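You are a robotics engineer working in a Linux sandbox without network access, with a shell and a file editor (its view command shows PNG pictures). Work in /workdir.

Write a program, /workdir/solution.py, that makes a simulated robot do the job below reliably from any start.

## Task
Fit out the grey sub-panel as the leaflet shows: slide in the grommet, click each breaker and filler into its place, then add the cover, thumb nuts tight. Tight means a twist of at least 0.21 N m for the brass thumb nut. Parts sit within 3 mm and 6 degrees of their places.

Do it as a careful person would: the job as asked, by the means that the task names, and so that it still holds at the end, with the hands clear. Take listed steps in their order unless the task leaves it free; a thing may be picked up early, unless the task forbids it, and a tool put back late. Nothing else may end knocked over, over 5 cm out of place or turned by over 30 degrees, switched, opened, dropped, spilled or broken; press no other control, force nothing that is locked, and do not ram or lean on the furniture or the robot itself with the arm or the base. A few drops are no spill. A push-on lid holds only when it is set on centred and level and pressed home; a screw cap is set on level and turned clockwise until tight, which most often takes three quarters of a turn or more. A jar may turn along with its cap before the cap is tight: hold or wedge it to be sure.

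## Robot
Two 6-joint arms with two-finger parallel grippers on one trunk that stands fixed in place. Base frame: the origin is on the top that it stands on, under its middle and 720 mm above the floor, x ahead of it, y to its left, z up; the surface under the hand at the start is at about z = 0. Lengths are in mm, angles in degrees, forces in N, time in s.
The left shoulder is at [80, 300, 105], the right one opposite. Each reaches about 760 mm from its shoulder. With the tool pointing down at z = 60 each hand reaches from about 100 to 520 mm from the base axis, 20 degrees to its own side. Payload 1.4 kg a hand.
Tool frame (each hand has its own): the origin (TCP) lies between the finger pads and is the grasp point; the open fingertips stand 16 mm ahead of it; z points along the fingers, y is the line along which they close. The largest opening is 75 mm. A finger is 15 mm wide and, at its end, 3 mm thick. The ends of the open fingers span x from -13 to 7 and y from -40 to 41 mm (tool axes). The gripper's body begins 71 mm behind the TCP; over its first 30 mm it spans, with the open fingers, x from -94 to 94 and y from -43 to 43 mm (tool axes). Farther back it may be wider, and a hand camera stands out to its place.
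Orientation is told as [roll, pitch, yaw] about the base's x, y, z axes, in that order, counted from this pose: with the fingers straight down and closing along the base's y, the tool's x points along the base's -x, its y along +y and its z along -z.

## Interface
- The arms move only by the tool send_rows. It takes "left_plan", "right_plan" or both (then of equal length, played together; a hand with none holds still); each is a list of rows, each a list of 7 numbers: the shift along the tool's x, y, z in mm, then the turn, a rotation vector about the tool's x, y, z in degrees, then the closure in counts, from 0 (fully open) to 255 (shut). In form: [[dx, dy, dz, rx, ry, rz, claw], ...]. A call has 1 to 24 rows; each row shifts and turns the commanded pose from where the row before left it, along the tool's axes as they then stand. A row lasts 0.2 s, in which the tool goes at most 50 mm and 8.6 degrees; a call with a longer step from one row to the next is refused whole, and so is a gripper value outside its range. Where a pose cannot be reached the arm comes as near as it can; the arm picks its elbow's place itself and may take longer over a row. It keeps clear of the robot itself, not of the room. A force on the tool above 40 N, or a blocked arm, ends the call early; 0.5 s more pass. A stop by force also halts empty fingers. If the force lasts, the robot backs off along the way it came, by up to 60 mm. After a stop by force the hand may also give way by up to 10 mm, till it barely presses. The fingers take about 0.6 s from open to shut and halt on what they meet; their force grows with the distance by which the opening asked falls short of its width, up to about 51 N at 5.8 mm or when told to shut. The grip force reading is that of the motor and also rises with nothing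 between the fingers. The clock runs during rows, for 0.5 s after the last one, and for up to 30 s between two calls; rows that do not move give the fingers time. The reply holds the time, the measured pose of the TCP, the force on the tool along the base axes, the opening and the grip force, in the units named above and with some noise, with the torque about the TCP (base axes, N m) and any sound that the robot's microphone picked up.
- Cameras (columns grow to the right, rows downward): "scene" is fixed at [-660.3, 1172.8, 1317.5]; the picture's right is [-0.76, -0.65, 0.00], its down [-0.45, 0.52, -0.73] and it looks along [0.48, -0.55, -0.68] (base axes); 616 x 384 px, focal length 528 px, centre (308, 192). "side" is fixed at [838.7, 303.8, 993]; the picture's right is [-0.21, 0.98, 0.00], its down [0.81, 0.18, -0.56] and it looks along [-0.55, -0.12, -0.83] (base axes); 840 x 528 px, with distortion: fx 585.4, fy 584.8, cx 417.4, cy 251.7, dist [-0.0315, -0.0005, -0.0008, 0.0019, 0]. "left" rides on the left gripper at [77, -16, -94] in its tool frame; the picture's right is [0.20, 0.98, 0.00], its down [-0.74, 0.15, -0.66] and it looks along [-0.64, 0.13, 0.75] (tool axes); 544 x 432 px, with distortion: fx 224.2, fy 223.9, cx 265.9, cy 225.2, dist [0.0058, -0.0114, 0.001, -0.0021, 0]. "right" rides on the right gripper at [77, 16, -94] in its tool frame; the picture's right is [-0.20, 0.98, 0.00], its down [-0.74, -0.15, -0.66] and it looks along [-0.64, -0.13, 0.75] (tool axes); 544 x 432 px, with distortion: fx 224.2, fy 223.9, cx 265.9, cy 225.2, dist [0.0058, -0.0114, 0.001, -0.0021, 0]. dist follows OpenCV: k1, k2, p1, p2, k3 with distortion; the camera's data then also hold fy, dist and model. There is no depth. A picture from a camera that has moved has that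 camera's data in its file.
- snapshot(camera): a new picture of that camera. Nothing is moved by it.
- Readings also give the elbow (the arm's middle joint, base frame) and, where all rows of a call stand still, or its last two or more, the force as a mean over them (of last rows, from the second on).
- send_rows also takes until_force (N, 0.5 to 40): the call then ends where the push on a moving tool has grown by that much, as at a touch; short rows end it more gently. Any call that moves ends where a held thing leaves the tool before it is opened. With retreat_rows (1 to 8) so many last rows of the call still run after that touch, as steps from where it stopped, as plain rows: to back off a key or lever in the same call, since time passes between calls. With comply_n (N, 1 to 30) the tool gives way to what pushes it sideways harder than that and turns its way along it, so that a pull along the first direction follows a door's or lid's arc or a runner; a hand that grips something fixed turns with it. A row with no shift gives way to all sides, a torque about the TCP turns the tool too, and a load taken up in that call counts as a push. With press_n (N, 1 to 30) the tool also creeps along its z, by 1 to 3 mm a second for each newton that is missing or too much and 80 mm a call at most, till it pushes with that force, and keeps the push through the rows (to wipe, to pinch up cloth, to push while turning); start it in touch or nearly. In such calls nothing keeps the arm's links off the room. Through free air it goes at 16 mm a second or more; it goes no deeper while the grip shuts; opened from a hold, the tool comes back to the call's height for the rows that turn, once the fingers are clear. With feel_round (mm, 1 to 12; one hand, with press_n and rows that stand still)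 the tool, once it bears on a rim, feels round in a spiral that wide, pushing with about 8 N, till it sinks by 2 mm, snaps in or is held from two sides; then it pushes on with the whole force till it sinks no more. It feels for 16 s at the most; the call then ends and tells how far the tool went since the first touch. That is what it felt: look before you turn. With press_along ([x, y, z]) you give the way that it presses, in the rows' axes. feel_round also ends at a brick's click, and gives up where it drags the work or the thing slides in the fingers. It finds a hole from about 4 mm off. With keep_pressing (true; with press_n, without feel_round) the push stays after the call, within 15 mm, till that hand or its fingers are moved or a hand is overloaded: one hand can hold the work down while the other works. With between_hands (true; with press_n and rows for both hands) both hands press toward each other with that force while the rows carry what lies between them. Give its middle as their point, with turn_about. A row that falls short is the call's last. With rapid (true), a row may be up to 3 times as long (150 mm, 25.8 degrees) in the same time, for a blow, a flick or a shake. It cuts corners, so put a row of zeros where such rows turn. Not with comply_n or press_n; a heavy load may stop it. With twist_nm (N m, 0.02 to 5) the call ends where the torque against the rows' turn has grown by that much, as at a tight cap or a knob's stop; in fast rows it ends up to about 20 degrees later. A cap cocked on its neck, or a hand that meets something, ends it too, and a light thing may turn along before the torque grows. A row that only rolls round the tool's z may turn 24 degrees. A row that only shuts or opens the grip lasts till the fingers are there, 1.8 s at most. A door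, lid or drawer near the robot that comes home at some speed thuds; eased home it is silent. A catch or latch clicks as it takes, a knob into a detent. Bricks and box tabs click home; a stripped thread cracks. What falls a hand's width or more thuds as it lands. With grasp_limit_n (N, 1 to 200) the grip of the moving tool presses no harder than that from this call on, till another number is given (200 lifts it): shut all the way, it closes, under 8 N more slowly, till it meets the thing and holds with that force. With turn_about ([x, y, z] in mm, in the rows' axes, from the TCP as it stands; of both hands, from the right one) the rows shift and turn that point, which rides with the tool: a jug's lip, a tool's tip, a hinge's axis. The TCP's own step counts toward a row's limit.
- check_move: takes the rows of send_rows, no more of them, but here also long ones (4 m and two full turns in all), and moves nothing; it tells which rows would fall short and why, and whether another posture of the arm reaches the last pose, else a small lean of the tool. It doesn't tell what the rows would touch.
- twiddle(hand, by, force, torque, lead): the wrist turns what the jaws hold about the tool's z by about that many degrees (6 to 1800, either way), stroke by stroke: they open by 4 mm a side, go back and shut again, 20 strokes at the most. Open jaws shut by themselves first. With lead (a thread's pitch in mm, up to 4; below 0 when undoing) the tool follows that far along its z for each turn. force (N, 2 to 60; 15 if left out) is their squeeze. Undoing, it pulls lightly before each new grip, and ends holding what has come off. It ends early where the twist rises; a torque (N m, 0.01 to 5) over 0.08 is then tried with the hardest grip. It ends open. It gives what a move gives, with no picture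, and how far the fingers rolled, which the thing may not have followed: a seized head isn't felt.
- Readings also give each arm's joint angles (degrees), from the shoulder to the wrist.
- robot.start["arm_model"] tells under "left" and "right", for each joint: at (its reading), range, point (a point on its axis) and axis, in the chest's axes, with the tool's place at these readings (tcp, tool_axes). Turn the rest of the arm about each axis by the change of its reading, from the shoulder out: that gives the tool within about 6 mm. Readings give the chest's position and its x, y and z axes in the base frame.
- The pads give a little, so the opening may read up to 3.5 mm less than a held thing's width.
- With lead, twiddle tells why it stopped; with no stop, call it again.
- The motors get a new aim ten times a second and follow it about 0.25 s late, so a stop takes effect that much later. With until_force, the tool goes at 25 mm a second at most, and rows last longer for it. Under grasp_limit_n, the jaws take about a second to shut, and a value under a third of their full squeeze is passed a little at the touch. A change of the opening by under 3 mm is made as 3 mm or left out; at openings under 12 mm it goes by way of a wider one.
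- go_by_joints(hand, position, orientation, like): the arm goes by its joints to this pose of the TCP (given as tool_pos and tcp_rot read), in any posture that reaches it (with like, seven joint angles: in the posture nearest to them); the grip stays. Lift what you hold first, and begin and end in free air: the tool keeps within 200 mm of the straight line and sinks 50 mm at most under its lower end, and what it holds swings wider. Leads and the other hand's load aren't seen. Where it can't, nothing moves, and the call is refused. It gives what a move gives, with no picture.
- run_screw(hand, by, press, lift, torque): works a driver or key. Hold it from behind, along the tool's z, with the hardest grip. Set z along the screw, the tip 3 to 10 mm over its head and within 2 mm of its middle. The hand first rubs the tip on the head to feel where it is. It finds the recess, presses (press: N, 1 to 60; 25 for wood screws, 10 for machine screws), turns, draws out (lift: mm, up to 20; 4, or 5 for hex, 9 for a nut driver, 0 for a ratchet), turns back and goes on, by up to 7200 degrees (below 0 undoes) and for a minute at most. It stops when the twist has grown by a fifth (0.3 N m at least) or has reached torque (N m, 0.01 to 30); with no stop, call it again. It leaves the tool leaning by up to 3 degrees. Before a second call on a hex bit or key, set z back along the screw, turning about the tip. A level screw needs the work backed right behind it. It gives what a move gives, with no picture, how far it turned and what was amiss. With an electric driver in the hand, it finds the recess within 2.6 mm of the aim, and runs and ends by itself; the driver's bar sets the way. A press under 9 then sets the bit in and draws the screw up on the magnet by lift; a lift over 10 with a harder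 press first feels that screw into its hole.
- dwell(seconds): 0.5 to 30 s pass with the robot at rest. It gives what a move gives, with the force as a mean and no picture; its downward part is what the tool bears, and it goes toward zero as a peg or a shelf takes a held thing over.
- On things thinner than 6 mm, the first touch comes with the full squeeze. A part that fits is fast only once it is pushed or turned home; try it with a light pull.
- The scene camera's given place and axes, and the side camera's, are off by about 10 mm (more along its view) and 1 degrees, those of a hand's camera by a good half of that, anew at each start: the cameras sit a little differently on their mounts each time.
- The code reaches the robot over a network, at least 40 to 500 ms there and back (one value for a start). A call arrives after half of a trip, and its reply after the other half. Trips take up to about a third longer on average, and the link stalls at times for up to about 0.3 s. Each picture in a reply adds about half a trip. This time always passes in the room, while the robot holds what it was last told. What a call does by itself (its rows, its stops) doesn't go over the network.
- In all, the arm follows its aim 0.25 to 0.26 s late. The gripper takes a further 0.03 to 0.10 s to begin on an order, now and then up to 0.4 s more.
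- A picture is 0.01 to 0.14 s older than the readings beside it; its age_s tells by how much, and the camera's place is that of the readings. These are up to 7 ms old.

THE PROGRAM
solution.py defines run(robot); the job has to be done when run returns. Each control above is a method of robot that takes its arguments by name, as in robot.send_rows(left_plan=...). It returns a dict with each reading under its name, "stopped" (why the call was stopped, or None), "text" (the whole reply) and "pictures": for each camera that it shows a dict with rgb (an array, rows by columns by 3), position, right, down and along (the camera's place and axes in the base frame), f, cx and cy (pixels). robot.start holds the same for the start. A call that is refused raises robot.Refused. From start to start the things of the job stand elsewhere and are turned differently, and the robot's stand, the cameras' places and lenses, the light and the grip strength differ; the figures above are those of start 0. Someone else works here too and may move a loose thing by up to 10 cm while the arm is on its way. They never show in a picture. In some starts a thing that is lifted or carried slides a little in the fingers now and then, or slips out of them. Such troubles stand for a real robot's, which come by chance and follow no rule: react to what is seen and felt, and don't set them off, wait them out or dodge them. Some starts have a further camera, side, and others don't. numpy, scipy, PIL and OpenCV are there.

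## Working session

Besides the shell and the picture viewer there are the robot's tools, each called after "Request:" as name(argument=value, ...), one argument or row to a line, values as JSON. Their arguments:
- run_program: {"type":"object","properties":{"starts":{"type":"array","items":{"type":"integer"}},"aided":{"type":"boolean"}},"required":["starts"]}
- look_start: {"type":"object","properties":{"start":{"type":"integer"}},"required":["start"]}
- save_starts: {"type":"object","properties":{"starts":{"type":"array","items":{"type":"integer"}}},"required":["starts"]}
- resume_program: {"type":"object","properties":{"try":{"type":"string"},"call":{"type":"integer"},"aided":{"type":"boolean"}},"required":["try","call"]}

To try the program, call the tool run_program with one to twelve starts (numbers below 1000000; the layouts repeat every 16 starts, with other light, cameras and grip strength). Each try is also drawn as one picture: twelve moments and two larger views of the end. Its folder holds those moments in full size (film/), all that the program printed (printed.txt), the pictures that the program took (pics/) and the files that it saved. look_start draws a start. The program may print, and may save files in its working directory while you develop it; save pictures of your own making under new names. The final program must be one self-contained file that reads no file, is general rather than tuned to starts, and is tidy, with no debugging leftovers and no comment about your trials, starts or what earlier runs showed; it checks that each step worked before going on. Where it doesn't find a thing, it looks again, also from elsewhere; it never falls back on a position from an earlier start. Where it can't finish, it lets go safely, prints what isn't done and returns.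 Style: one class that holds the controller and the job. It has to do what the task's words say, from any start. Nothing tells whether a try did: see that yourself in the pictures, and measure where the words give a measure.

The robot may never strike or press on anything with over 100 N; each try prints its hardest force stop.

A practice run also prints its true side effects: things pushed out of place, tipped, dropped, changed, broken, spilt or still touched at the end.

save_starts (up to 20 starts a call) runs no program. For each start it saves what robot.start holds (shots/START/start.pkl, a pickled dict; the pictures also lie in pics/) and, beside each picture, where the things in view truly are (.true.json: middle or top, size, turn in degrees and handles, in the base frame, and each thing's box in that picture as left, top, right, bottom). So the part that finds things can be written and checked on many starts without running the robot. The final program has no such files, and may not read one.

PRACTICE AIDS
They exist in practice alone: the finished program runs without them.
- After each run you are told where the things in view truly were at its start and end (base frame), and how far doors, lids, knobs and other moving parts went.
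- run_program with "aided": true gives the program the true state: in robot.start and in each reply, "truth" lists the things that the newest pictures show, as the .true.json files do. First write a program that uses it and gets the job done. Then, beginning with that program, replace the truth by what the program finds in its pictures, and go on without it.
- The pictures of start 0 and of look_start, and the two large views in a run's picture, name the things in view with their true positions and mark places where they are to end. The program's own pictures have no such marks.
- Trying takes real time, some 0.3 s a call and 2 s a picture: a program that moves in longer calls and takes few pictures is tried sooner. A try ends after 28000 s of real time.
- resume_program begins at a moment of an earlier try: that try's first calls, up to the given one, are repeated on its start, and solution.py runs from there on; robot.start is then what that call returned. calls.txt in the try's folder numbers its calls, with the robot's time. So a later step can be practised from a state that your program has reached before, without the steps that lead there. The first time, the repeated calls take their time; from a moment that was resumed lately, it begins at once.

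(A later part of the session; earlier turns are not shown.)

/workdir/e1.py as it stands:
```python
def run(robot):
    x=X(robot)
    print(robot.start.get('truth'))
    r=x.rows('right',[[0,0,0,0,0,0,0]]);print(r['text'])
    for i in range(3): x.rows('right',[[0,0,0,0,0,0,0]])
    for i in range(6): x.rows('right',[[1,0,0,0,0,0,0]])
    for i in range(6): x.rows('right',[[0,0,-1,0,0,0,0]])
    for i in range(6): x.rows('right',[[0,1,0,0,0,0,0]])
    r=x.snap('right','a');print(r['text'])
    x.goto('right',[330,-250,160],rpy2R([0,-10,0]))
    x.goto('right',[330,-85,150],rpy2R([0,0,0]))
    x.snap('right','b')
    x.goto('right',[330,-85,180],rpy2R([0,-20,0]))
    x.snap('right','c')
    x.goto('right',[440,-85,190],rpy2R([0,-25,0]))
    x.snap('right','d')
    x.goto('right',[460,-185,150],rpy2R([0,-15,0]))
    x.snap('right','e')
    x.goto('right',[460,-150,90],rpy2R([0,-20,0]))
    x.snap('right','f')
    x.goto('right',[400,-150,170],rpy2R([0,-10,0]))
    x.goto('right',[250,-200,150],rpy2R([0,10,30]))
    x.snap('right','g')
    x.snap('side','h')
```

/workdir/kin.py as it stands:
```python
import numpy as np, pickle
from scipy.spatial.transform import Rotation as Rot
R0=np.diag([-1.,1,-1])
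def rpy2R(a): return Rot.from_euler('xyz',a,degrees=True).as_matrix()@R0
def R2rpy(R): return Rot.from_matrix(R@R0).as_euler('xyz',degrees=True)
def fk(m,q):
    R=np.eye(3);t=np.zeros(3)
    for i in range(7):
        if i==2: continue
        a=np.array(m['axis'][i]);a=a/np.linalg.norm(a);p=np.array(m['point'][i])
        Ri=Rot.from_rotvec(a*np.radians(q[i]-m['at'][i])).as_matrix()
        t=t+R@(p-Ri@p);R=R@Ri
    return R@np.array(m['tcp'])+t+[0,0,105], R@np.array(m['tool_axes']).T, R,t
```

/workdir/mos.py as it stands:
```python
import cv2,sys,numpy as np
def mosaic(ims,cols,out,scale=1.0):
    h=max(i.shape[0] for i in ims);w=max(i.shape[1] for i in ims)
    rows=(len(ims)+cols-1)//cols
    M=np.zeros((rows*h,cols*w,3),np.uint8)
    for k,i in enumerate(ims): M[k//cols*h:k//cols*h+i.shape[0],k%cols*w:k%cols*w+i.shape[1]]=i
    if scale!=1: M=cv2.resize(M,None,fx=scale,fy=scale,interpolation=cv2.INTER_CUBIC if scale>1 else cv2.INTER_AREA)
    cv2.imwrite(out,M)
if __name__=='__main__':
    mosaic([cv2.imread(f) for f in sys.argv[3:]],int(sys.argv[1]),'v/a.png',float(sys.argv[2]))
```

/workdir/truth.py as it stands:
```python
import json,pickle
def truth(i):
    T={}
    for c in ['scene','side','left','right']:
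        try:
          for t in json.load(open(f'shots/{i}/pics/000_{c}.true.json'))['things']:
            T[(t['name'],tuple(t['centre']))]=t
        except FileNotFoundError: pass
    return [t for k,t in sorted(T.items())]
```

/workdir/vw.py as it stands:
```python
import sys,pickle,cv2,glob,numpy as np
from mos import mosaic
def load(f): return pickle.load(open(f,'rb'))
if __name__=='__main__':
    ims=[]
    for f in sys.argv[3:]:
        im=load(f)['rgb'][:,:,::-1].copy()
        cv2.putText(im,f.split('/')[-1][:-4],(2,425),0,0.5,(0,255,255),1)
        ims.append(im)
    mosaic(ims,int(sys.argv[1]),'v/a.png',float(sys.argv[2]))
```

View /workdir/start0/pics/000_side.png

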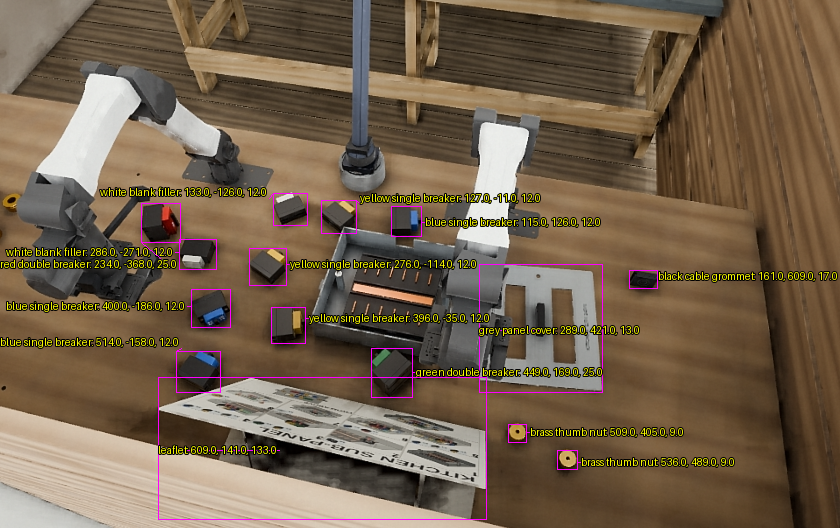

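```bash
cd /workdir; R=runs/004_start4; python3 vw.py 3 1.0 $R/000_panel.pkl $R/006_panel.pkl $R/012_panel.pkl $R/016_brk.pkl $R/019_brk.pkl $R/029_lft.pkl
```

```text
(no output)
```

View /workdir/v/a.png

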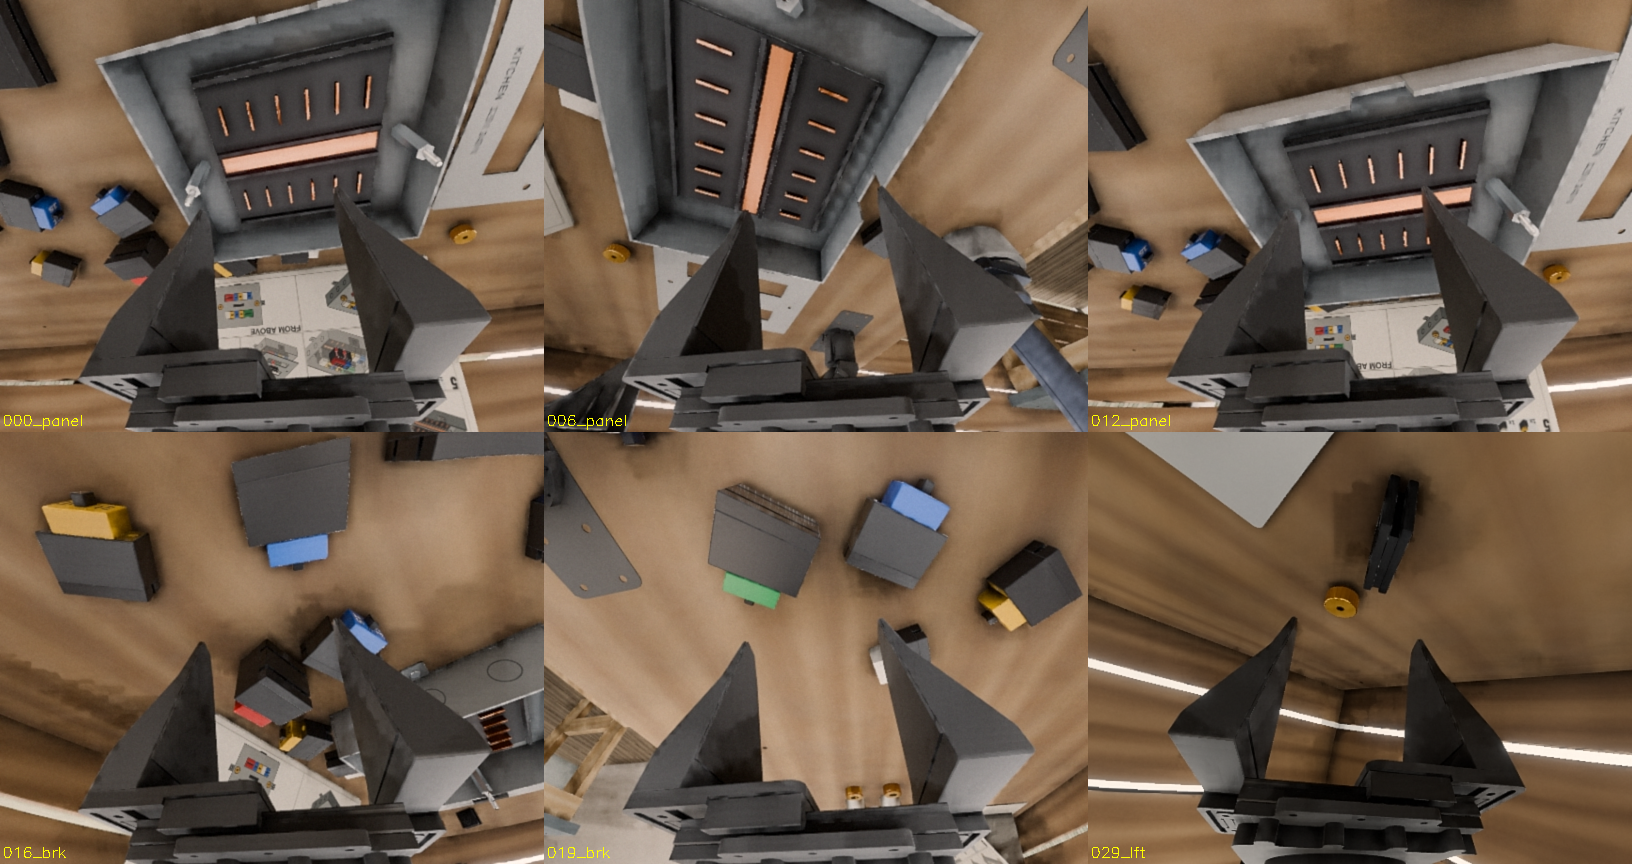

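```bash
mkdir -p /workdir/old /workdir/src; cd /workdir; mv g*.py e1.py e2.py kin.py base0.py vis0.py *.pkl old/ ; cat > src/a_geom.py <<'EOF'
"""Fit out the sub-panel: grommet, breakers and fillers, cover and thumb nuts.

Lengths are in mm and angles in degrees; a pose is a 4 x 4 matrix. The hand cameras
find the things and, in the same filter, the errors of the arms' own readings.
"""
import itertools
from types import SimpleNamespace as Record

import cv2
import numpy as np
from scipy.spatial.transform import Rotation

X, Y, Z = 0, 1, 2


def shift(x=0.0, y=0.0, z=0.0):
    """A translation; arrays give a stack of them."""
    offset = np.stack(np.broadcast_arrays(x, y, z), -1)
    pose = np.tile(np.eye(4), offset.shape[:-1] + (1, 1))
    pose[..., :3, 3] = offset
    return pose


def turn(axis, degrees):
    """A rotation about a coordinate axis; an array gives a stack of them."""
    angle = np.radians(degrees)
    pose = np.tile(np.eye(4), np.shape(angle) + (1, 1))
    i, j = (axis + 1) % 3, (axis + 2) % 3
    pose[..., i, i] = pose[..., j, j] = np.cos(angle)
    pose[..., j, i] = np.sin(angle)
    pose[..., i, j] = -np.sin(angle)
    return pose


def nudge(pose, twist):
    """The pose shifted, and turned about its own origin, along its parent's axes."""
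    twist = np.asarray(twist, float)
    moved = shift(*(pose[:3, 3] + twist[..., :3]).T)
    moved[..., :3, :3] = Rotation.from_rotvec(twist[..., 3:], degrees=True).as_matrix() @ pose[:3, :3]
    return moved


def twist_between(start, end):
    """The twist with which nudge takes start to end."""
    spin = Rotation.from_matrix(end[:3, :3] @ start[:3, :3].T).as_rotvec(degrees=True)
    return np.r_[end[:3, 3] - start[:3, 3], spin]


def inverse(pose):
    return np.linalg.inv(pose)


def carry(pose, points):
    """Points of the pose's frame, told in its parent's."""
    return points @ np.swapaxes(pose[..., :3, :3], -1, -2) + pose[..., None, :3, 3]


def norm(vectors):
    return np.linalg.norm(vectors, axis=-1)


def grid(*axes):
    """Every combination of the values, one array for each axis."""
    return [a.ravel() for a in np.meshgrid(*axes, indexing="ij")]


# The arms: six turning joints, each after a fixed step from the one before.
DOWN = turn(Y, 180)
JOINT_AXES = (Z, Y, Y, Y, X, Z)
JOINT_STEPS = shift(*np.transpose([(60, 0, 105), (20, 0, 0), (0, 0, 264), (245, 0, 60), (0, 0, -74), (0, 0, 0)]))
WRIST_TO_TOOL = DOWN @ shift(44, 0, 166.3)
JOINT_LOW = np.array([-144, -84, -84, -170, -84, -114])
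JOINT_HIGH = np.array([144, 110, 81, -4.5, 84, 114])
SHOULDER_Y = 300


def chain(side, joints):
    """The frames of the six links and of the tool; side is 1 on the left, -1 on the right."""
    frame, frames = shift(y=side * SHOULDER_Y), []
    for i, axis in enumerate(JOINT_AXES):
        frame = frame @ JOINT_STEPS[i] @ turn(axis, joints[..., i])
        frames.append(frame)
    return np.stack(frames + [frame @ WRIST_TO_TOOL], -3)


def solve_joints(side, tool):
    """The joint angles for tool poses; NaN where the arm is too short."""
    wrist = shift(-60, -side * SHOULDER_Y, -105) @ tool @ inverse(WRIST_TO_TOOL)
    swing = np.arctan2(wrist[..., Y, 3], wrist[..., X, 3])
    wrist = turn(Z, -np.degrees(swing)) @ wrist
    pitch = np.arctan2(wrist[..., X, Z], wrist[..., Z, Z])
    roll = -np.arcsin(np.clip(wrist[..., Y, Z], -1, 1))
    spin = np.arctan2(wrist[..., Y, X], wrist[..., Y, Y])
    out, up = wrist[..., X, 3] - 20 + 74 * np.sin(pitch), wrist[..., Z, 3] + 74 * np.cos(pitch)
    upper, fore, span = 264, np.hypot(245, 60), np.hypot(out, up)
    with np.errstate(invalid="ignore"):
        lean = np.arctan2(out, up) - np.arccos((upper**2 + span**2 - fore**2) / (2 * upper * span))
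        bend = np.arctan2(245, -60) - np.arccos((upper**2 + fore**2 - span**2) / (2 * upper * fore))
    return np.degrees(np.stack([swing, lean, bend, pitch - lean - bend, roll, spin], -1))
EOF
cat > t1.py <<'EOF'
exec(open('src/a_geom.py').read())
import pickle
np.set_printoptions(precision=2,suppress=True,linewidth=200)
for s in [0,1,4,9,15]:
    st=pickle.load(open(f'shots/{s}/start.pkl','rb'))
    for h,side in(('left',1),('right',-1)):
        r,p,y=st[h+'_tcp_rot'];T=shift(*st[h+'_tool_pos'])@turn(Z,y)@turn(Y,p)@turn(X,r)@DOWN
        q=solve_joints(side,T);print(s,h,q,st[h+'_joint angles'],np.abs(chain(side,q)[6]-T).max().round(6))
rng=np.random.default_rng(0);Q=rng.uniform([-100,-20,-60,-60,-60,-110],[100,60,50,-5,60,110],(1000,6));Q2=solve_joints(1,chain(1,Q)[:,6]);print(np.mean(np.abs(Q-Q2).max(1)<1e-6))
print([k for k in st])
print(st['pictures']['left']['dist'],st['pictures']['left']['f'],st['pictures']['left']['cx'])
for s in range(16):
    st=pickle.load(open(f'shots/{s}/start.pkl','rb'));d=st['pictures']['left'];print(s,d['f'],d['cx'],d['cy'],st['pictures']['right']['f'],list(st['pictures']),st['left_tool_pos'],st['right_tool_pos'])
EOF
python3 t1.py; python3 -c "
from truth import *
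for i in range(16):
  print(i,[(t['centre'],t['yaw']) for t in truth(i) if t['name']=='leaflet'],len(truth(i)))
"
```

```text
0 left [ -0.3   25.69 -14.13  -9.97  -0.21   0.4 ] [0.3, 25.7, 0.0, 75.9, 80.1, 89.8, 0.4] 0.0
0 right [  0.34  26.38 -16.7   -8.08   0.11  -0.44] [0.3, 26.4, 0.0, 73.3, 82.0, 89.9, 0.4] 0.0
1 left [ -0.32  25.68 -14.23  -9.65  -0.11   0.42] [0.3, 25.7, 0.0, 75.7, 80.4, 89.9, 0.4] 0.0
1 right [-62.18  21.14  -9.45 -12.26  -0.64  62.08] [-62.2, 21.2, 0.0, 80.4, 77.8, 90.6, -62.1] 0.0
4 left [ -0.35  25.88 -15.63  -9.25  -0.11   0.45] [0.3, 25.9, 0.0, 74.3, 80.8, 89.9, 0.4] 0.0
4 right [  0.31  26.25 -16.72  -7.83   0.21  -0.31] [0.4, 26.3, 0.0, 73.3, 82.1, 89.8, 0.3] 0.0
9 left [ -0.37  25.76 -13.75 -10.61  -0.21   0.37] [0.4, 25.7, 0.0, 76.3, 79.3, 89.7, 0.3] 0.0
9 right [-62.2   21.17  -9.38 -12.45  -0.69  62.1 ] [-62.2, 21.1, 0.0, 80.7, 77.5, 90.7, -62.1] 0.0
15 left [ -0.25  25.96 -18.28  -6.78   0.39   0.45] [0.3, 25.9, 0.0, 71.8, 83.2, 90.4, 0.4] 0.0
15 right [  0.32  26.11 -18.05  -7.06   0.11  -0.72] [0.3, 26.0, 0.0, 72.1, 82.9, 89.9, 0.8] 0.0
1.0
['stopped', 'text', 'time_s', 'left_tool_pos', 'left_tcp_rot', 'left_contact_force', 'left_moment', 'left_grip_width', 'left_grasp_force', 'left_joint angles', 'left_elbow', 'right_tool_pos', 'right_tcp_rot', 'right_contact_force', 'right_moment', 'right_grip_width', 'right_grasp_force', 'right_joint angles', 'right_elbow', 'chest position', 'chest axes', 'pictures', 'arm_model']
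[ 0.01 -0.01  0.   -0.    0.  ] 224.2 265.9
0 224.2 265.9 225.2 224.2 ['scene', 'right', 'left', 'side'] [395.8, 297.3, 113.6] [398.2, -297.3, 120.5]
1 224.2 265.9 225.2 224.2 ['scene', 'right', 'left', 'side'] [394.9, 297.5, 114.3] [186.9, -627.7, 120.3]
2 224.2 265.9 225.2 224.2 ['scene', 'right', 'left', 'side'] [397.1, 297.1, 119.4] [397.7, -297.1, 126.0]
3 224.2 265.9 225.2 224.2 ['scene', 'right', 'left', 'side'] [397.8, 297.3, 114.1] [397.4, -297.3, 121.2]
4 224.2 265.9 225.2 224.2 ['scene', 'right', 'left', 'side'] [398.8, 297.3, 118.5] [397.2, -297.3, 121.5]
5 224.2 265.9 225.2 224.2 ['scene', 'right', 'left', 'side'] [397.0, 296.6, 114.1] [397.5, -296.8, 121.2]
6 224.2 265.9 225.2 224.2 ['scene', 'right', 'left', 'side'] [397.7, 296.6, 115.7] [395.6, -297.0, 123.0]
7 224.2 265.9 225.2 224.2 ['scene', 'right', 'left', 'side'] [396.0, 297.0, 113.0] [398.1, -297.3, 119.7]
8 224.2 265.9 225.2 224.2 ['scene', 'right', 'left', 'side'] [399.0, 297.1, 121.3] [396.6, -297.9, 124.2]
9 224.2 265.9 225.2 224.2 ['scene', 'right', 'left', 'side'] [397.0, 296.9, 111.3] [186.9, -628.3, 119.8]
10 224.2 265.9 225.2 224.2 ['scene', 'right', 'left', 'side'] [396.5, 297.1, 113.6] [398.3, -296.8, 120.0]
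11 224.2 265.9 225.2 224.2 ['scene', 'right', 'left', 'side'] [397.6, 296.8, 113.6] [187.0, -627.4, 119.9]
12 224.2 265.9 225.2 224.2 ['scene', 'right', 'left', 'side'] [396.5, 297.2, 114.0] [398.1, -297.0, 121.0]
13 224.2 265.9 225.2 224.2 ['scene', 'right', 'left', 'side'] [398.0, 296.5, 116.5] [397.8, -296.9, 123.2]
14 224.2 265.9 225.2 224.2 ['scene', 'right', 'left', 'side'] [397.4, 296.7, 112.8] [397.8, -296.6, 119.5]
15 224.2 265.9 225.2 224.2 ['scene', 'right', 'left', 'side'] [398.6, 299.3, 129.5] [399.0, -297.2, 127.6]
0 [([609.0, 141.0, 133.0], -91.0)] 15
1 [] 14
2 [([604.0, 241.0, 133.0], -89.0)] 16
3 [([619.0, 126.0, 133.0], -91.0)] 15
4 [([604.0, -85.0, 133.0], -90.0)] 15
5 [([620.0, -271.0, 133.0], -89.0)] 15
6 [([619.0, 40.0, 133.0], -90.0)] 15
7 [([609.0, 172.0, 133.0], -92.0)] 15
8 [([619.0, 140.0, 133.0], -90.0)] 15
9 [] 14
10 [([619.0, 340.0, 133.0], -90.0)] 16
11 [] 14
12 [([619.0, -160.0, 133.0], -90.0)] 15
13 [([620.0, 136.0, 133.0], -90.0)] 15
14 [([621.0, 142.0, 133.0], -90.0)] 15
15 [([622.0, 150.0, 133.0], -90.0)] 15
```

```bash
cd /workdir; python3 mos.py 2 0.85 shots/1/pics/000_side.png shots/9/pics/000_side.png shots/11/pics/000_side.png shots/10/pics/000_side.png; python3 -c "
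from truth import *
for i in (1,9,11,10,5):
  print(i,[(t['name'].split()[0]+t['name'].split()[-1][0],int(t['centre'][0]),int(t['centre'][1]),t['tilt']) for t in truth(i)])
"
```

```text
1 [('blackg', 187, -5, 0), ('blueb', 288, -458, 90), ('blueb', 386, -352, 90), ('blueb', 530, -519, 90), ('brassn', 189, 302, 0), ('brassn', 369, -17, 0), ('greenb', 109, -474, 90), ('greyc', 364, 133, 0), ('redb', 480, -357, 90), ('whitef', 389, -442, 90), ('whitef', 457, -632, 90), ('yellowb', 180, -615, 90), ('yellowb', 186, -356, 90), ('yellowb', 463, -88, 90)]
9 [('blackg', 62, 67, 0), ('blueb', 100, -497, 90), ('blueb', 341, -435, 90), ('blueb', 365, -545, 90), ('brassn', 239, 288, 0), ('brassn', 507, 9, 0), ('greenb', 434, -438, 90), ('greyc', 293, 64, 0), ('redb', 298, -652, 90), ('whitef', 228, -558, 90), ('whitef', 535, -615, 90), ('yellowb', 67, -640, 90), ('yellowb', 143, -279, 0), ('yellowb', 388, -634, 90)]
11 [('blackg', 420, 264, 0), ('blueb', 153, -460, 90), ('blueb', 264, -681, 90), ('blueb', 528, -559, 90), ('brassn', 147, 299, 0), ('brassn', 294, 277, 0), ('greenb', 473, -394, 90), ('greyc', 285, 58, 0), ('redb', 392, -588, 0), ('whitef', 303, -546, 90), ('whitef', 358, -671, 90), ('yellowb', 94, -589, 90), ('yellowb', 323, -769, 90), ('yellowb', 446, -494, 90)]
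10 [('blackg', 111, 674, 0), ('blueb', 155, -17, 90), ('blueb', 462, 355, 90), ('blueb', 516, 51, 90), ('brassn', 99, 556, 0), ('brassn', 270, 821, 0), ('greenb', 360, 105, 90), ('greyc', 317, 635, 0), ('handled', 330, -605, 0), ('leafletl', 619, 340, 0), ('redb', 108, 144, 90), ('whitef', 287, -131, 90), ('whitef', 456, 222, 90), ('yellowb', 271, 127, 90), ('yellowb', 353, -38, 90), ('yellowb', 468, -47, 90)]
5 [('blackg', 299, 269, 0), ('blueb', 42, -512, 90), ('blueb', 168, -404, 90), ('blueb', 200, -768, 90), ('brassn', 104, -76, 0), ('brassn', 463, 238, 0), ('greenb', 337, -738, 90), ('greyc', 327, 62, 0), ('leafletl', 620, -271, 0), ('redb', 517, -550, 90), ('whitef', 194, -631, 90), ('whitef', 393, -432, 90), ('yellowb', 218, -535, 90), ('yellowb', 327, -645, 90), ('yellowb', 388, -548, 90)]
```

View /workdir/v/a.png

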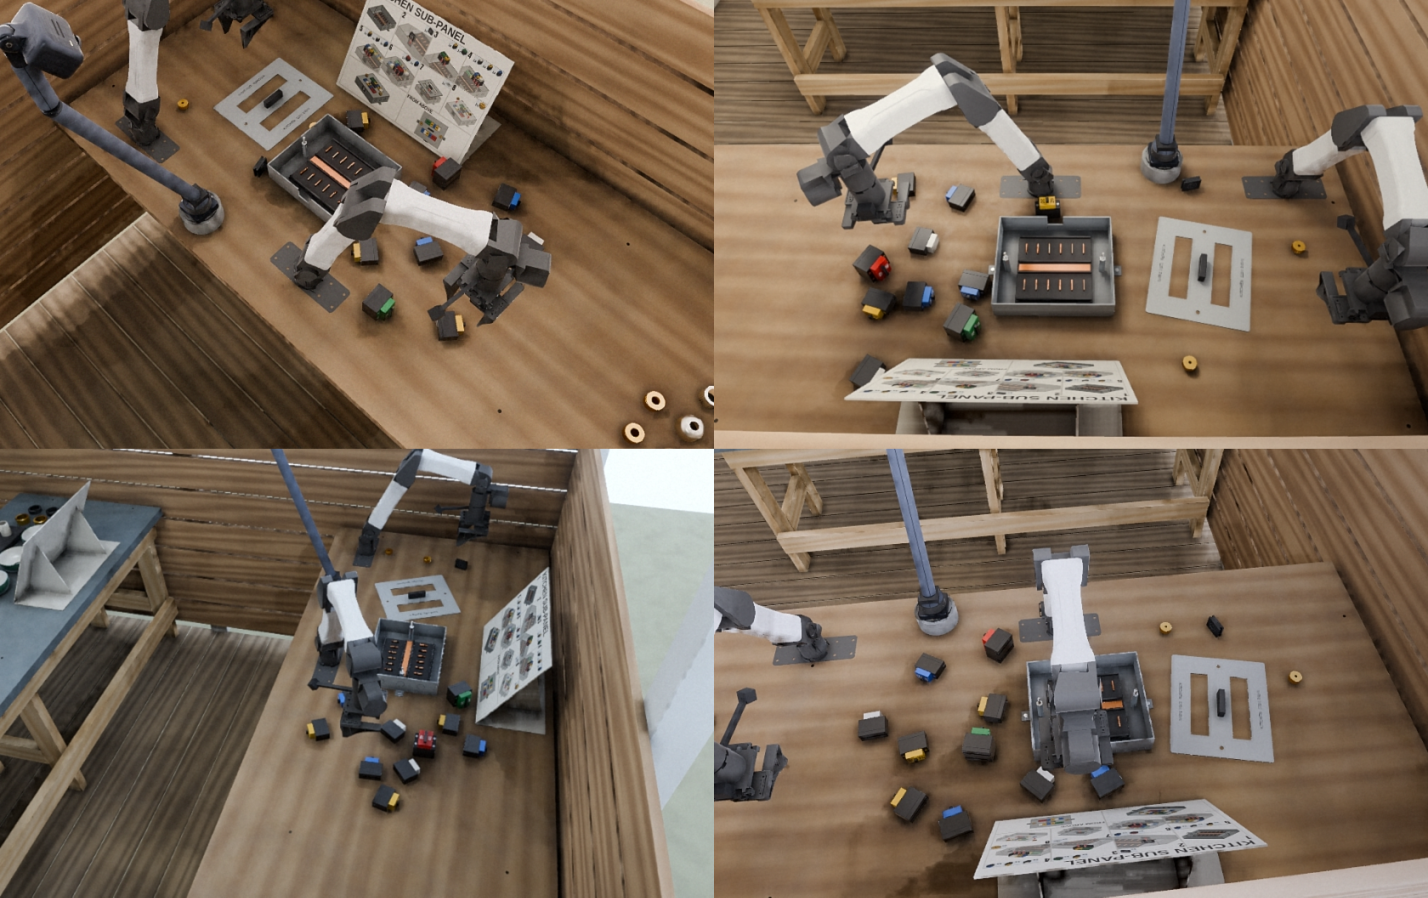

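```bash
cd /workdir; cat > src/b_shapes.py <<'EOF'


# The hands, told for the right one; the left one is its mirror image in y.
OPEN_WIDTH = 75.0
CAMERA_PLACE = (77.4, 16.0, -93.4)
CAMERA_AXES = ((-0.2029, 0.9792, 0), (-0.7382, -0.1528, -0.6571), (-0.6433, -0.1334, 0.7538))
FINGER_OUTLINES = {
    -1: ((5.9, -23.1, -70.9), (5.6, -23.4, -47.7), (5.6, -8.1, -10.8), (5.5, -5.5, 4.3), (5.7, -3.1, 16.3),
         (5.8, 0.3, 14.5), (-7.2, -0.4, 15.3), (-53.5, -2.3, -38.8)),
    1: ((-63.4, 2.6, -47.6), (-9.3, -1.0, 10.6), (4.8, -0.6, 16.5), (6.0, 1.9, 15.9), (5.7, 4.7, 1.3),
        (6.2, 6.6, -11.5), (5.8, 24.4, -53.5), (6.6, 23.7, -61.5), (-17.5, 16.7, -66.0)),
}


def camera_mount(side):
    mount = shift(*CAMERA_PLACE)
    mount[:3, :3] = Rotation.from_matrix(np.transpose(CAMERA_AXES)).as_matrix()
    return mount if side < 0 else np.diag([1, -1, 1, 1]) @ mount @ np.diag([-1, 1, 1, 1])


def arm_spheres(side, width):
    """Rows of (link, x, y, z, radius) that together cover an arm and its hand."""
    rows = [(1, 0, 0, z, 42) for z in (70, 135, 200, 264)]
    rows += [(2, x, 0, 60, 42) for x in (50, 115, 180, 245)] + [(3, 0, 0, -74, 48), (6, -44, 0, -120, 45)]
    rows += [(6, x, y, -83, 12) for x in (-82, -44, -4) for y in (-48, -16, 16, 48)]
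    rows += [(6, x, y - 16 * side, z, 12) for x, z in ((88, -91), (96, -104), (70, -110)) for y in (-11, 11)]
    rows += [(6, 30, -8 * side, -115, 16)]
    for z in (14.5, 9, 3, -4, -11, -22, -35, -48, -60):
        radius = np.interp(z, (-48, -11, 4, 16), (11.5, 4, 2.7, 1.5))
        for x in np.linspace(np.interp(z, (-48, 16), (-63, -7)) + radius, 6 - radius, 3):
            rows += [(6, x, sign * (width / 2 + radius), z, radius) for sign in (-1, 1)]
    return np.array(rows)


# The things are made of boxes. Each material has its usual colour on a top and on a side.
MATERIALS = {
    "wood": ((0.52, 0.40, 0.28), (0.52, 0.40, 0.28)),
    "steel": ((0.56, 0.57, 0.58), (0.38, 0.41, 0.43)),
    "floor": ((0.36, 0.39, 0.41), (0.36, 0.39, 0.41)),
    "base": ((0.20, 0.20, 0.21), (0.08, 0.08, 0.08)),
    "copper": ((0.90, 0.60, 0.42), (0.22, 0.12, 0.08)),
    "stud": ((0.75, 0.75, 0.75), (0.50, 0.52, 0.53)),
    "body": ((0.27, 0.27, 0.28), (0.13, 0.13, 0.13)),
    "blue": ((0.30, 0.45, 0.80), (0.10, 0.28, 0.60)),
    "yellow": ((0.85, 0.65, 0.25), (0.65, 0.45, 0.05)),
    "red": ((0.80, 0.20, 0.18), (0.55, 0.06, 0.06)),
    "green": ((0.25, 0.55, 0.28), (0.10, 0.35, 0.15)),
    "white": ((0.80, 0.78, 0.75), (0.58, 0.56, 0.53)),
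    "plate": ((0.60, 0.61, 0.62), (0.40, 0.40, 0.40)),
    "rubber": ((0.13, 0.13, 0.14), (0.07, 0.07, 0.07)),
    "brass": ((0.75, 0.52, 0.15), (0.50, 0.32, 0.05)),
    "other": ((0, 0, 0), (0, 0, 0)),
}
NUMBER = {name: number for number, name in enumerate(MATERIALS)}


def shape(boxes):
    """Boxes (material, x range, y range, z range[, pose]) as arrays."""
    spans = np.array([box[1:4] for box in boxes], float)
    frames = np.array([box[4] if len(box) > 4 else np.eye(4) for box in boxes]) @ shift(*spans.mean(-1).T)
    half = np.ptp(spans, axis=-1) / 2
    corners = carry(frames, half[:, None] * list(itertools.product((-1, 1), repeat=3))).reshape(-1, 3)
    middle = (corners.min(0) + corners.max(0)) / 2
    return Record(frames=frames, half=half, material=np.array([NUMBER[box[0]] for box in boxes]),
                  corners=corners, middle=middle, radius=norm(corners - middle).max())


def about(half, centre=0.0):
    return centre - half, centre + half


def gaps(points, frames, half):
    """The distance from each point to the nearest of the boxes; below zero inside one."""
    beyond = np.abs(carry(inverse(frames), points)) - half[:, None]
    return (norm(np.maximum(beyond, 0)) + np.minimum(beyond.max(-1), 0)).min(0)


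def project(lens, points):
    """The pixels at which points, told in the camera's frame, show."""
    depth = np.maximum(points[..., Z], 1.0)
    x, y = np.clip(points[..., X] / depth, -2, 2), np.clip(points[..., Y] / depth, -2, 2)
    k1, k2, p1, p2, _ = lens["dist"]
    r2 = x * x + y * y
    gain = 1 + r2 * (k1 + r2 * k2)
    return np.stack([lens["f"] * (x * gain + 2 * p1 * x * y + p2 * (r2 + 2 * x * x)) + lens["cx"],
                     lens["fy"] * (y * gain + p1 * (r2 + 2 * y * y) + 2 * p2 * x * y) + lens["cy"]], -1)
EOF
cat > gather.py <<'EOF'
import pickle,time
def readpose(r,h):
    a,b,c=r[h+'_tcp_rot'];return shift(*r[h+'_tool_pos'])@turn(Z,c)@turn(Y,b)@turn(X,a)@DOWN
def fmask(lens,side):
    M=np.zeros((432,544),np.uint8);C=inverse(camera_mount(side))
    for s,o in FINGER_OUTLINES.items():
        P=(np.array(o)+[0,s*37.5,0])*[1,-side,1];cv2.fillConvexPoly(M,cv2.convexHull(project(lens,carry(C,P)).astype(np.int32)),1)
    M[330:]=1
    return cv2.dilate(M,np.ones((9,9)))
class G:
    def __init__(s,robot):
        s.r=robot;s.last=robot.start;s.aim={h:readpose(s.last,h) for h in('left','right')};s.data=[];s.trace=[]
        L=[t for t in robot.start['truth']['things'] if t['name']=='leaflet'] if isinstance(robot.start['truth'],dict) else [t for t in robot.start['truth'] if t['name']=='leaflet']
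        s.py=L[0]['centre'][1] if L else -245
        s.room=shape([('other',about(5),about(230),(0,310),shift(515,s.py)@turn(Y,29)),('other',(720,900),about(2000),(0,900)),('other',(-200,900),(s.py+690,s.py+900),(0,900)),('other',(-150,50),about(50),(0,900)),('other',about(2000),about(2000),(-100,80))])
    def q(s,h): return solve_joints(1 if h=='left' else -1,readpose(s.last,h))
    def pts(s,side,Q):
        S=arm_spheres(side,75);F=chain(side,Q)[:,S[:,0].astype(int)]
        return np.einsum('nkij,kj->nki',F[...,:3,:3],S[:,1:4])+F[...,:3,3],S[:,4]
    def clear(s,h,Q):
        side=1 if h=='left' else -1;P,r=s.pts(side,Q);o,ro=s.pts(-side,s.q('right' if h=='left' else 'left')[None])
        d=(gaps(P.reshape(-1,3),s.room.frames,s.room.half).reshape(len(Q),-1)-r).min(1)
        k=np.r_[0:29,29:len(r):12]
        return np.minimum(d,(norm(P[:,k,None]-o[0,k])-r[k,None]-ro[k]).min((1,2))-30)
    def go(s,h,q1,pool):
        side=1 if h=='left' else -1;q0=s.q(h);need=min(25,s.clear(h,q0[None])[0]-3)
        cost=lambda a,b:np.abs(a-b).max(-1)
        for via in [None]+list(pool[np.argsort(cost(pool,q0)+cost(pool,q1))[:60]]):
            way=[q0,q1] if via is None else [q0,via,q1]
            if all(s.clear(h,np.linspace(a,b,20)).min()>need for a,b in zip(way,way[1:])): break
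        else: print('no route');return False
        rows=[];T=s.aim[h];way[0]=solve_joints(side,T)
        for a,b in zip(way,way[1:]):
            F=chain(side,np.linspace(a,b,11))[:,6];st=max(max(norm(t[:3])/45,norm(t[3:])/8) for t in map(twist_between,F,F[1:]))
            for N in chain(side,np.linspace(a,b,int(st*10)+2))[1:,6]:
                rows.append([*map(float,twist_between(np.eye(4),inverse(T)@N)),0]);T=N
        s.aim[h]=T
        for i in range(0,len(rows),24):
            s.last=s.r.send_rows(**{h+'_plan':rows[i:i+24]})
            if s.last['stopped']: print(s.last['stopped']);raise SystemExit
        s.trace.append((h,way,s.q(h)));s.way=way
        return True
    def shot(s,h,tag):
        r=s.r.snapshot(camera=h);d=dict(r['pictures'][h]);d.update(hand=h,tag=tag,read={k:v for k,v in s.last.items() if k not in('pictures','text')},truth=r.get('truth'),way=getattr(s,'way',None));s.data.append(d)
        if tag=='cal' and len(s.data)%3==0:
            d['later']={k:v for k,v in s.r.dwell(seconds=1).items() if k not in('pictures','text')}
    def run(s):
        rng=np.random.default_rng(int(abs(s.py)*7+s.last['left_tool_pos'][2]*10));pools={}
        for h,side in(('left',1),('right',-1)):
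            Q=rng.uniform([-120,-25,-65,-25,-35,-110],[120,55,40,-5,35,110],(4000,6));F=chain(side,Q)[:,6];Q=Q[(F[:,2,3]>125)&(F[:,2,3]<230)];pools[h]=Q
            s.shot(h,'start')
        park={}
        for h,side in(('left',1),('right',-1)):
            for a in(100,60,30,0):
                q=np.array([side*a,-20,22,-6,0,0.])
                if s.clear(h,q[None])[0]>25: break
            park[h]=q;s.go(h,q,pools[h][s.clear(h,pools[h])>35])
        x,y=grid(np.arange(0,570,30.),np.arange(-540,640,30.)+s.py);cells=np.c_[x,y,x*0+15];cells=cells[~((x>520)&(abs(y-s.py)<210))];want=np.ones(len(cells))
        for h,side in(('right',-1),('left',1)):
            Q=pools[h];Q=Q[s.clear(h,Q)>35];C=chain(side,Q)[:,6]@camera_mount(side);lens=s.r.start['pictures'][h];M=fmask(lens,side)
            def sees(P,far,steep):
                L=carry(inverse(C),P);u=project(lens,L).astype(int);ok=(u[...,0]>25)&(u[...,0]<519)&(u[...,1]>15)&(u[...,1]<330)&(L[...,2]>0)
                return ok&(M[np.clip(u[...,1],0,431),np.clip(u[...,0],0,543)]==0)&(norm(L)<far)&(C[:,2,3,None]-15>steep*norm(L))
            x,y=grid(np.arange(-100,101,40.)+300,np.arange(-120,121,40.)+s.py);n=sees(np.c_[x,y,x*0+15],460,.5).mean(1);good=np.where(n>.7*n.max())[0];V=sees(cells,380,.62)
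            for k in range(6):
                c=rng.choice(good,min(4,len(good)));i=c[np.abs(Q[c]-s.q(h)).max(1).argmin()]
                if s.go(h,Q[i],Q): s.shot(h,'cal');want[V[i]]*=.3
            mine=(cells[:,1]*side>-60)
            for k in range(12):
                gain=V@(want*mine);i=(gain/(1+np.abs(Q-s.q(h)).max(1)/150)).argmax()
                if gain[i]<9: break
                if s.go(h,Q[i],Q): s.shot(h,'survey')
                want[V[i]]*=.3
            s.go(h,park[h],Q)
def run(robot):
    g=G(robot);t=time.time()
    try: g.run()
    finally: pickle.dump((g.data,g.trace),open('data.pkl','wb'));print(len(g.data),'pictures',g.last['time_s'],time.time()-t)
EOF
cat src/a_geom.py src/b_shapes.py gather.py > solution.py; python3 -c "
from vw import load
d=load('runs/004_start4/000_panel.pkl');print(type(d['truth']),str(d['truth'])[:300])
exec(open('solution.py').read())
print(camera_mount(1).round(3),np.linalg.det(camera_mount(1)));print(chain(1,np.array([0,-20,22,-6,0,0.]))[6])"
```

```text
<class 'list'> [{'name': 'black cable grommet', 'centre': [354.0, 372.0, 17.0], 'size': [44.0, 14.0, 34.0], 'yaw': 34.0, 'tilt': 0, 'foot_top_z': [0.0, 34.0]}, {'name': 'grey panel cover', 'centre': [293.0, 220.0, 13.0], 'size': [250.0, 216.0, 26.0], 'yaw': -3.0, 'tilt': 0, 'foot_top_z': [0.0, 26.0]}, {'name': 'gr
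[[  0.203  -0.738  -0.643  77.4  ]
 [  0.979   0.153   0.133 -16.   ]
 [ -0.     -0.657   0.754 -93.4  ]
 [  0.      0.      0.      1.   ]] 0.9999999999999999
[[-9.97564050e-01  0.00000000e+00  6.97564737e-02  2.09521067e+02]
 [ 0.00000000e+00  1.00000000e+00  0.00000000e+00  3.00000000e+02]
 [-6.97564737e-02  0.00000000e+00 -9.97564050e-01  1.61707999e+02]
 [ 0.00000000e+00  0.00000000e+00  0.00000000e+00  1.00000000e+00]]
```

Request:
run_program(
  starts=[5,10],
  aided=true,
)

```text
start 5: the program ran to its end; ended at 81 s after 64 calls; force stops 0; side effects: none; picture: runs/005_start5/film.png
truly, at the start (base frame, mm): black cable grommet middle [299.0, 269.0, 17.0], turned -88.0 degrees; grey panel cover middle [327.0, 62.0, 13.0], turned 2.0 degrees; green double breaker middle [337.0, -738.0, 25.0], turned 72.0 degrees; yellow single breaker middle [388.0, -548.0, 12.0], turned -89.0 degrees; blue single breaker middle [42.0, -512.0, 12.0], turned -136.0 degrees; yellow single breaker middle [218.0, -535.0, 12.0], turned -130.0 degrees; white blank filler middle [393.0, -432.0, 12.0], turned 103.0 degrees; blue single breaker middle [200.0, -768.0, 12.0], turned 130.0 degrees; white blank filler middle [194.0, -631.0, 12.0], turned -95.0 degrees; yellow single breaker middle [327.0, -645.0, 12.0], turned 150.0 degrees; blue single breaker middle [168.0, -404.0, 12.0], turned 5.0 degrees; red double breaker middle [517.0, -550.0, 25.0], turned -38.0 degrees; brass thumb nut middle [104.0, -76.0, 9.0], turned -25.0 degrees; brass thumb nut middle [463.0, 238.0, 9.0], turned -66.0 degrees; leaflet middle [620.0, -271.0, 133.0], turned -89.0 degrees
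truly, at the end (base frame, mm): black cable grommet middle [299.0, 269.0, 17.0], turned -88.0 degrees; grey panel cover middle [327.0, 62.0, 13.0], turned 2.0 degrees; green double breaker middle [337.0, -738.0, 25.0], turned 72.0 degrees; yellow single breaker middle [388.0, -548.0, 12.0], turned -89.0 degrees; blue single breaker middle [42.0, -512.0, 12.0], turned -136.0 degrees; yellow single breaker middle [218.0, -535.0, 12.0], turned -130.0 degrees; white blank filler middle [393.0, -432.0, 12.0], turned 103.0 degrees; blue single breaker middle [200.0, -768.0, 12.0], turned 130.0 degrees; white blank filler middle [194.0, -631.0, 12.0], turned -95.0 degrees; yellow single breaker middle [327.0, -645.0, 12.0], turned 150.0 degrees; blue single breaker middle [168.0, -404.0, 12.0], turned 5.0 degrees; red double breaker middle [517.0, -550.0, 25.0], turned -38.0 degrees; brass thumb nut middle [104.0, -76.0, 9.0], turned -25.0 degrees; brass thumb nut middle [463.0, 238.0, 9.0], turned -66.0 degrees
29 pictures 81.0 72.77446627616882

start 10: the program ran to its end; ended at 97 s after 61 calls; force stops 0; side effects: none; picture: runs/005_start10/film.png
truly, at the start (base frame, mm): black cable grommet middle [111.0, 674.0, 17.0], turned -161.0 degrees; grey panel cover middle [317.0, 635.0, 13.0], turned 167.0 degrees; green double breaker middle [360.0, 105.0, 25.0], turned 168.0 degrees; yellow single breaker middle [353.0, -38.0, 12.0], turned 11.0 degrees; blue single breaker middle [516.0, 51.0, 12.0], turned -166.0 degrees; yellow single breaker middle [271.0, 127.0, 12.0], turned -105.0 degrees; white blank filler middle [456.0, 222.0, 12.0], turned -44.0 degrees; blue single breaker middle [155.0, -17.0, 12.0], turned -30.0 degrees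; white blank filler middle [287.0, -131.0, 12.0], turned 5.0 degrees; yellow single breaker middle [468.0, -47.0, 12.0], turned -123.0 degrees; blue single breaker middle [462.0, 355.0, 12.0], turned -157.0 degrees; red double breaker middle [108.0, 144.0, 25.0], turned -127.0 degrees; brass thumb nut middle [270.0, 821.0, 9.0], turned -59.0 degrees; brass thumb nut middle [99.0, 556.0, 9.0], turned 116.0 degrees; leaflet middle [619.0, 340.0, 133.0], turned -90.0 degrees; handle dome middle [330.0, -605.0, 16.0], turned -90.0 degrees
truly, at the end (base frame, mm): black cable grommet middle [111.0, 674.0, 17.0], turned -161.0 degrees; grey panel cover middle [317.0, 635.0, 13.0], turned 167.0 degrees; green double breaker middle [360.0, 105.0, 25.0], turned 168.0 degrees; yellow single breaker middle [353.0, -38.0, 12.0], turned 11.0 degrees; blue single breaker middle [516.0, 51.0, 12.0], turned -166.0 degrees; yellow single breaker middle [271.0, 127.0, 12.0], turned -105.0 degrees; white blank filler middle [456.0, 222.0, 12.0], turned -44.0 degrees; blue single breaker middle [155.0, -17.0, 12.0], turned -30.0 degrees; white blank filler middle [287.0, -131.0, 12.0], turned 5.0 degrees; yellow single breaker middle [468.0, -47.0, 12.0], turned -123.0 degrees; blue single breaker middle [462.0, 355.0, 12.0], turned -157.0 degrees; red double breaker middle [108.0, 144.0, 25.0], turned -127.0 degrees; brass thumb nut middle [270.0, 821.0, 9.0], turned -59.0 degrees; brass thumb nut middle [99.0, 556.0, 9.0], turned 116.0 degrees; handle dome middle [245.0, -605.0, 16.0], turned -90.0 degrees; handle dome middle [330.0, -605.0, 16.0], turned -90.0 degrees
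27 pictures 96.4 79.16805410385132
```

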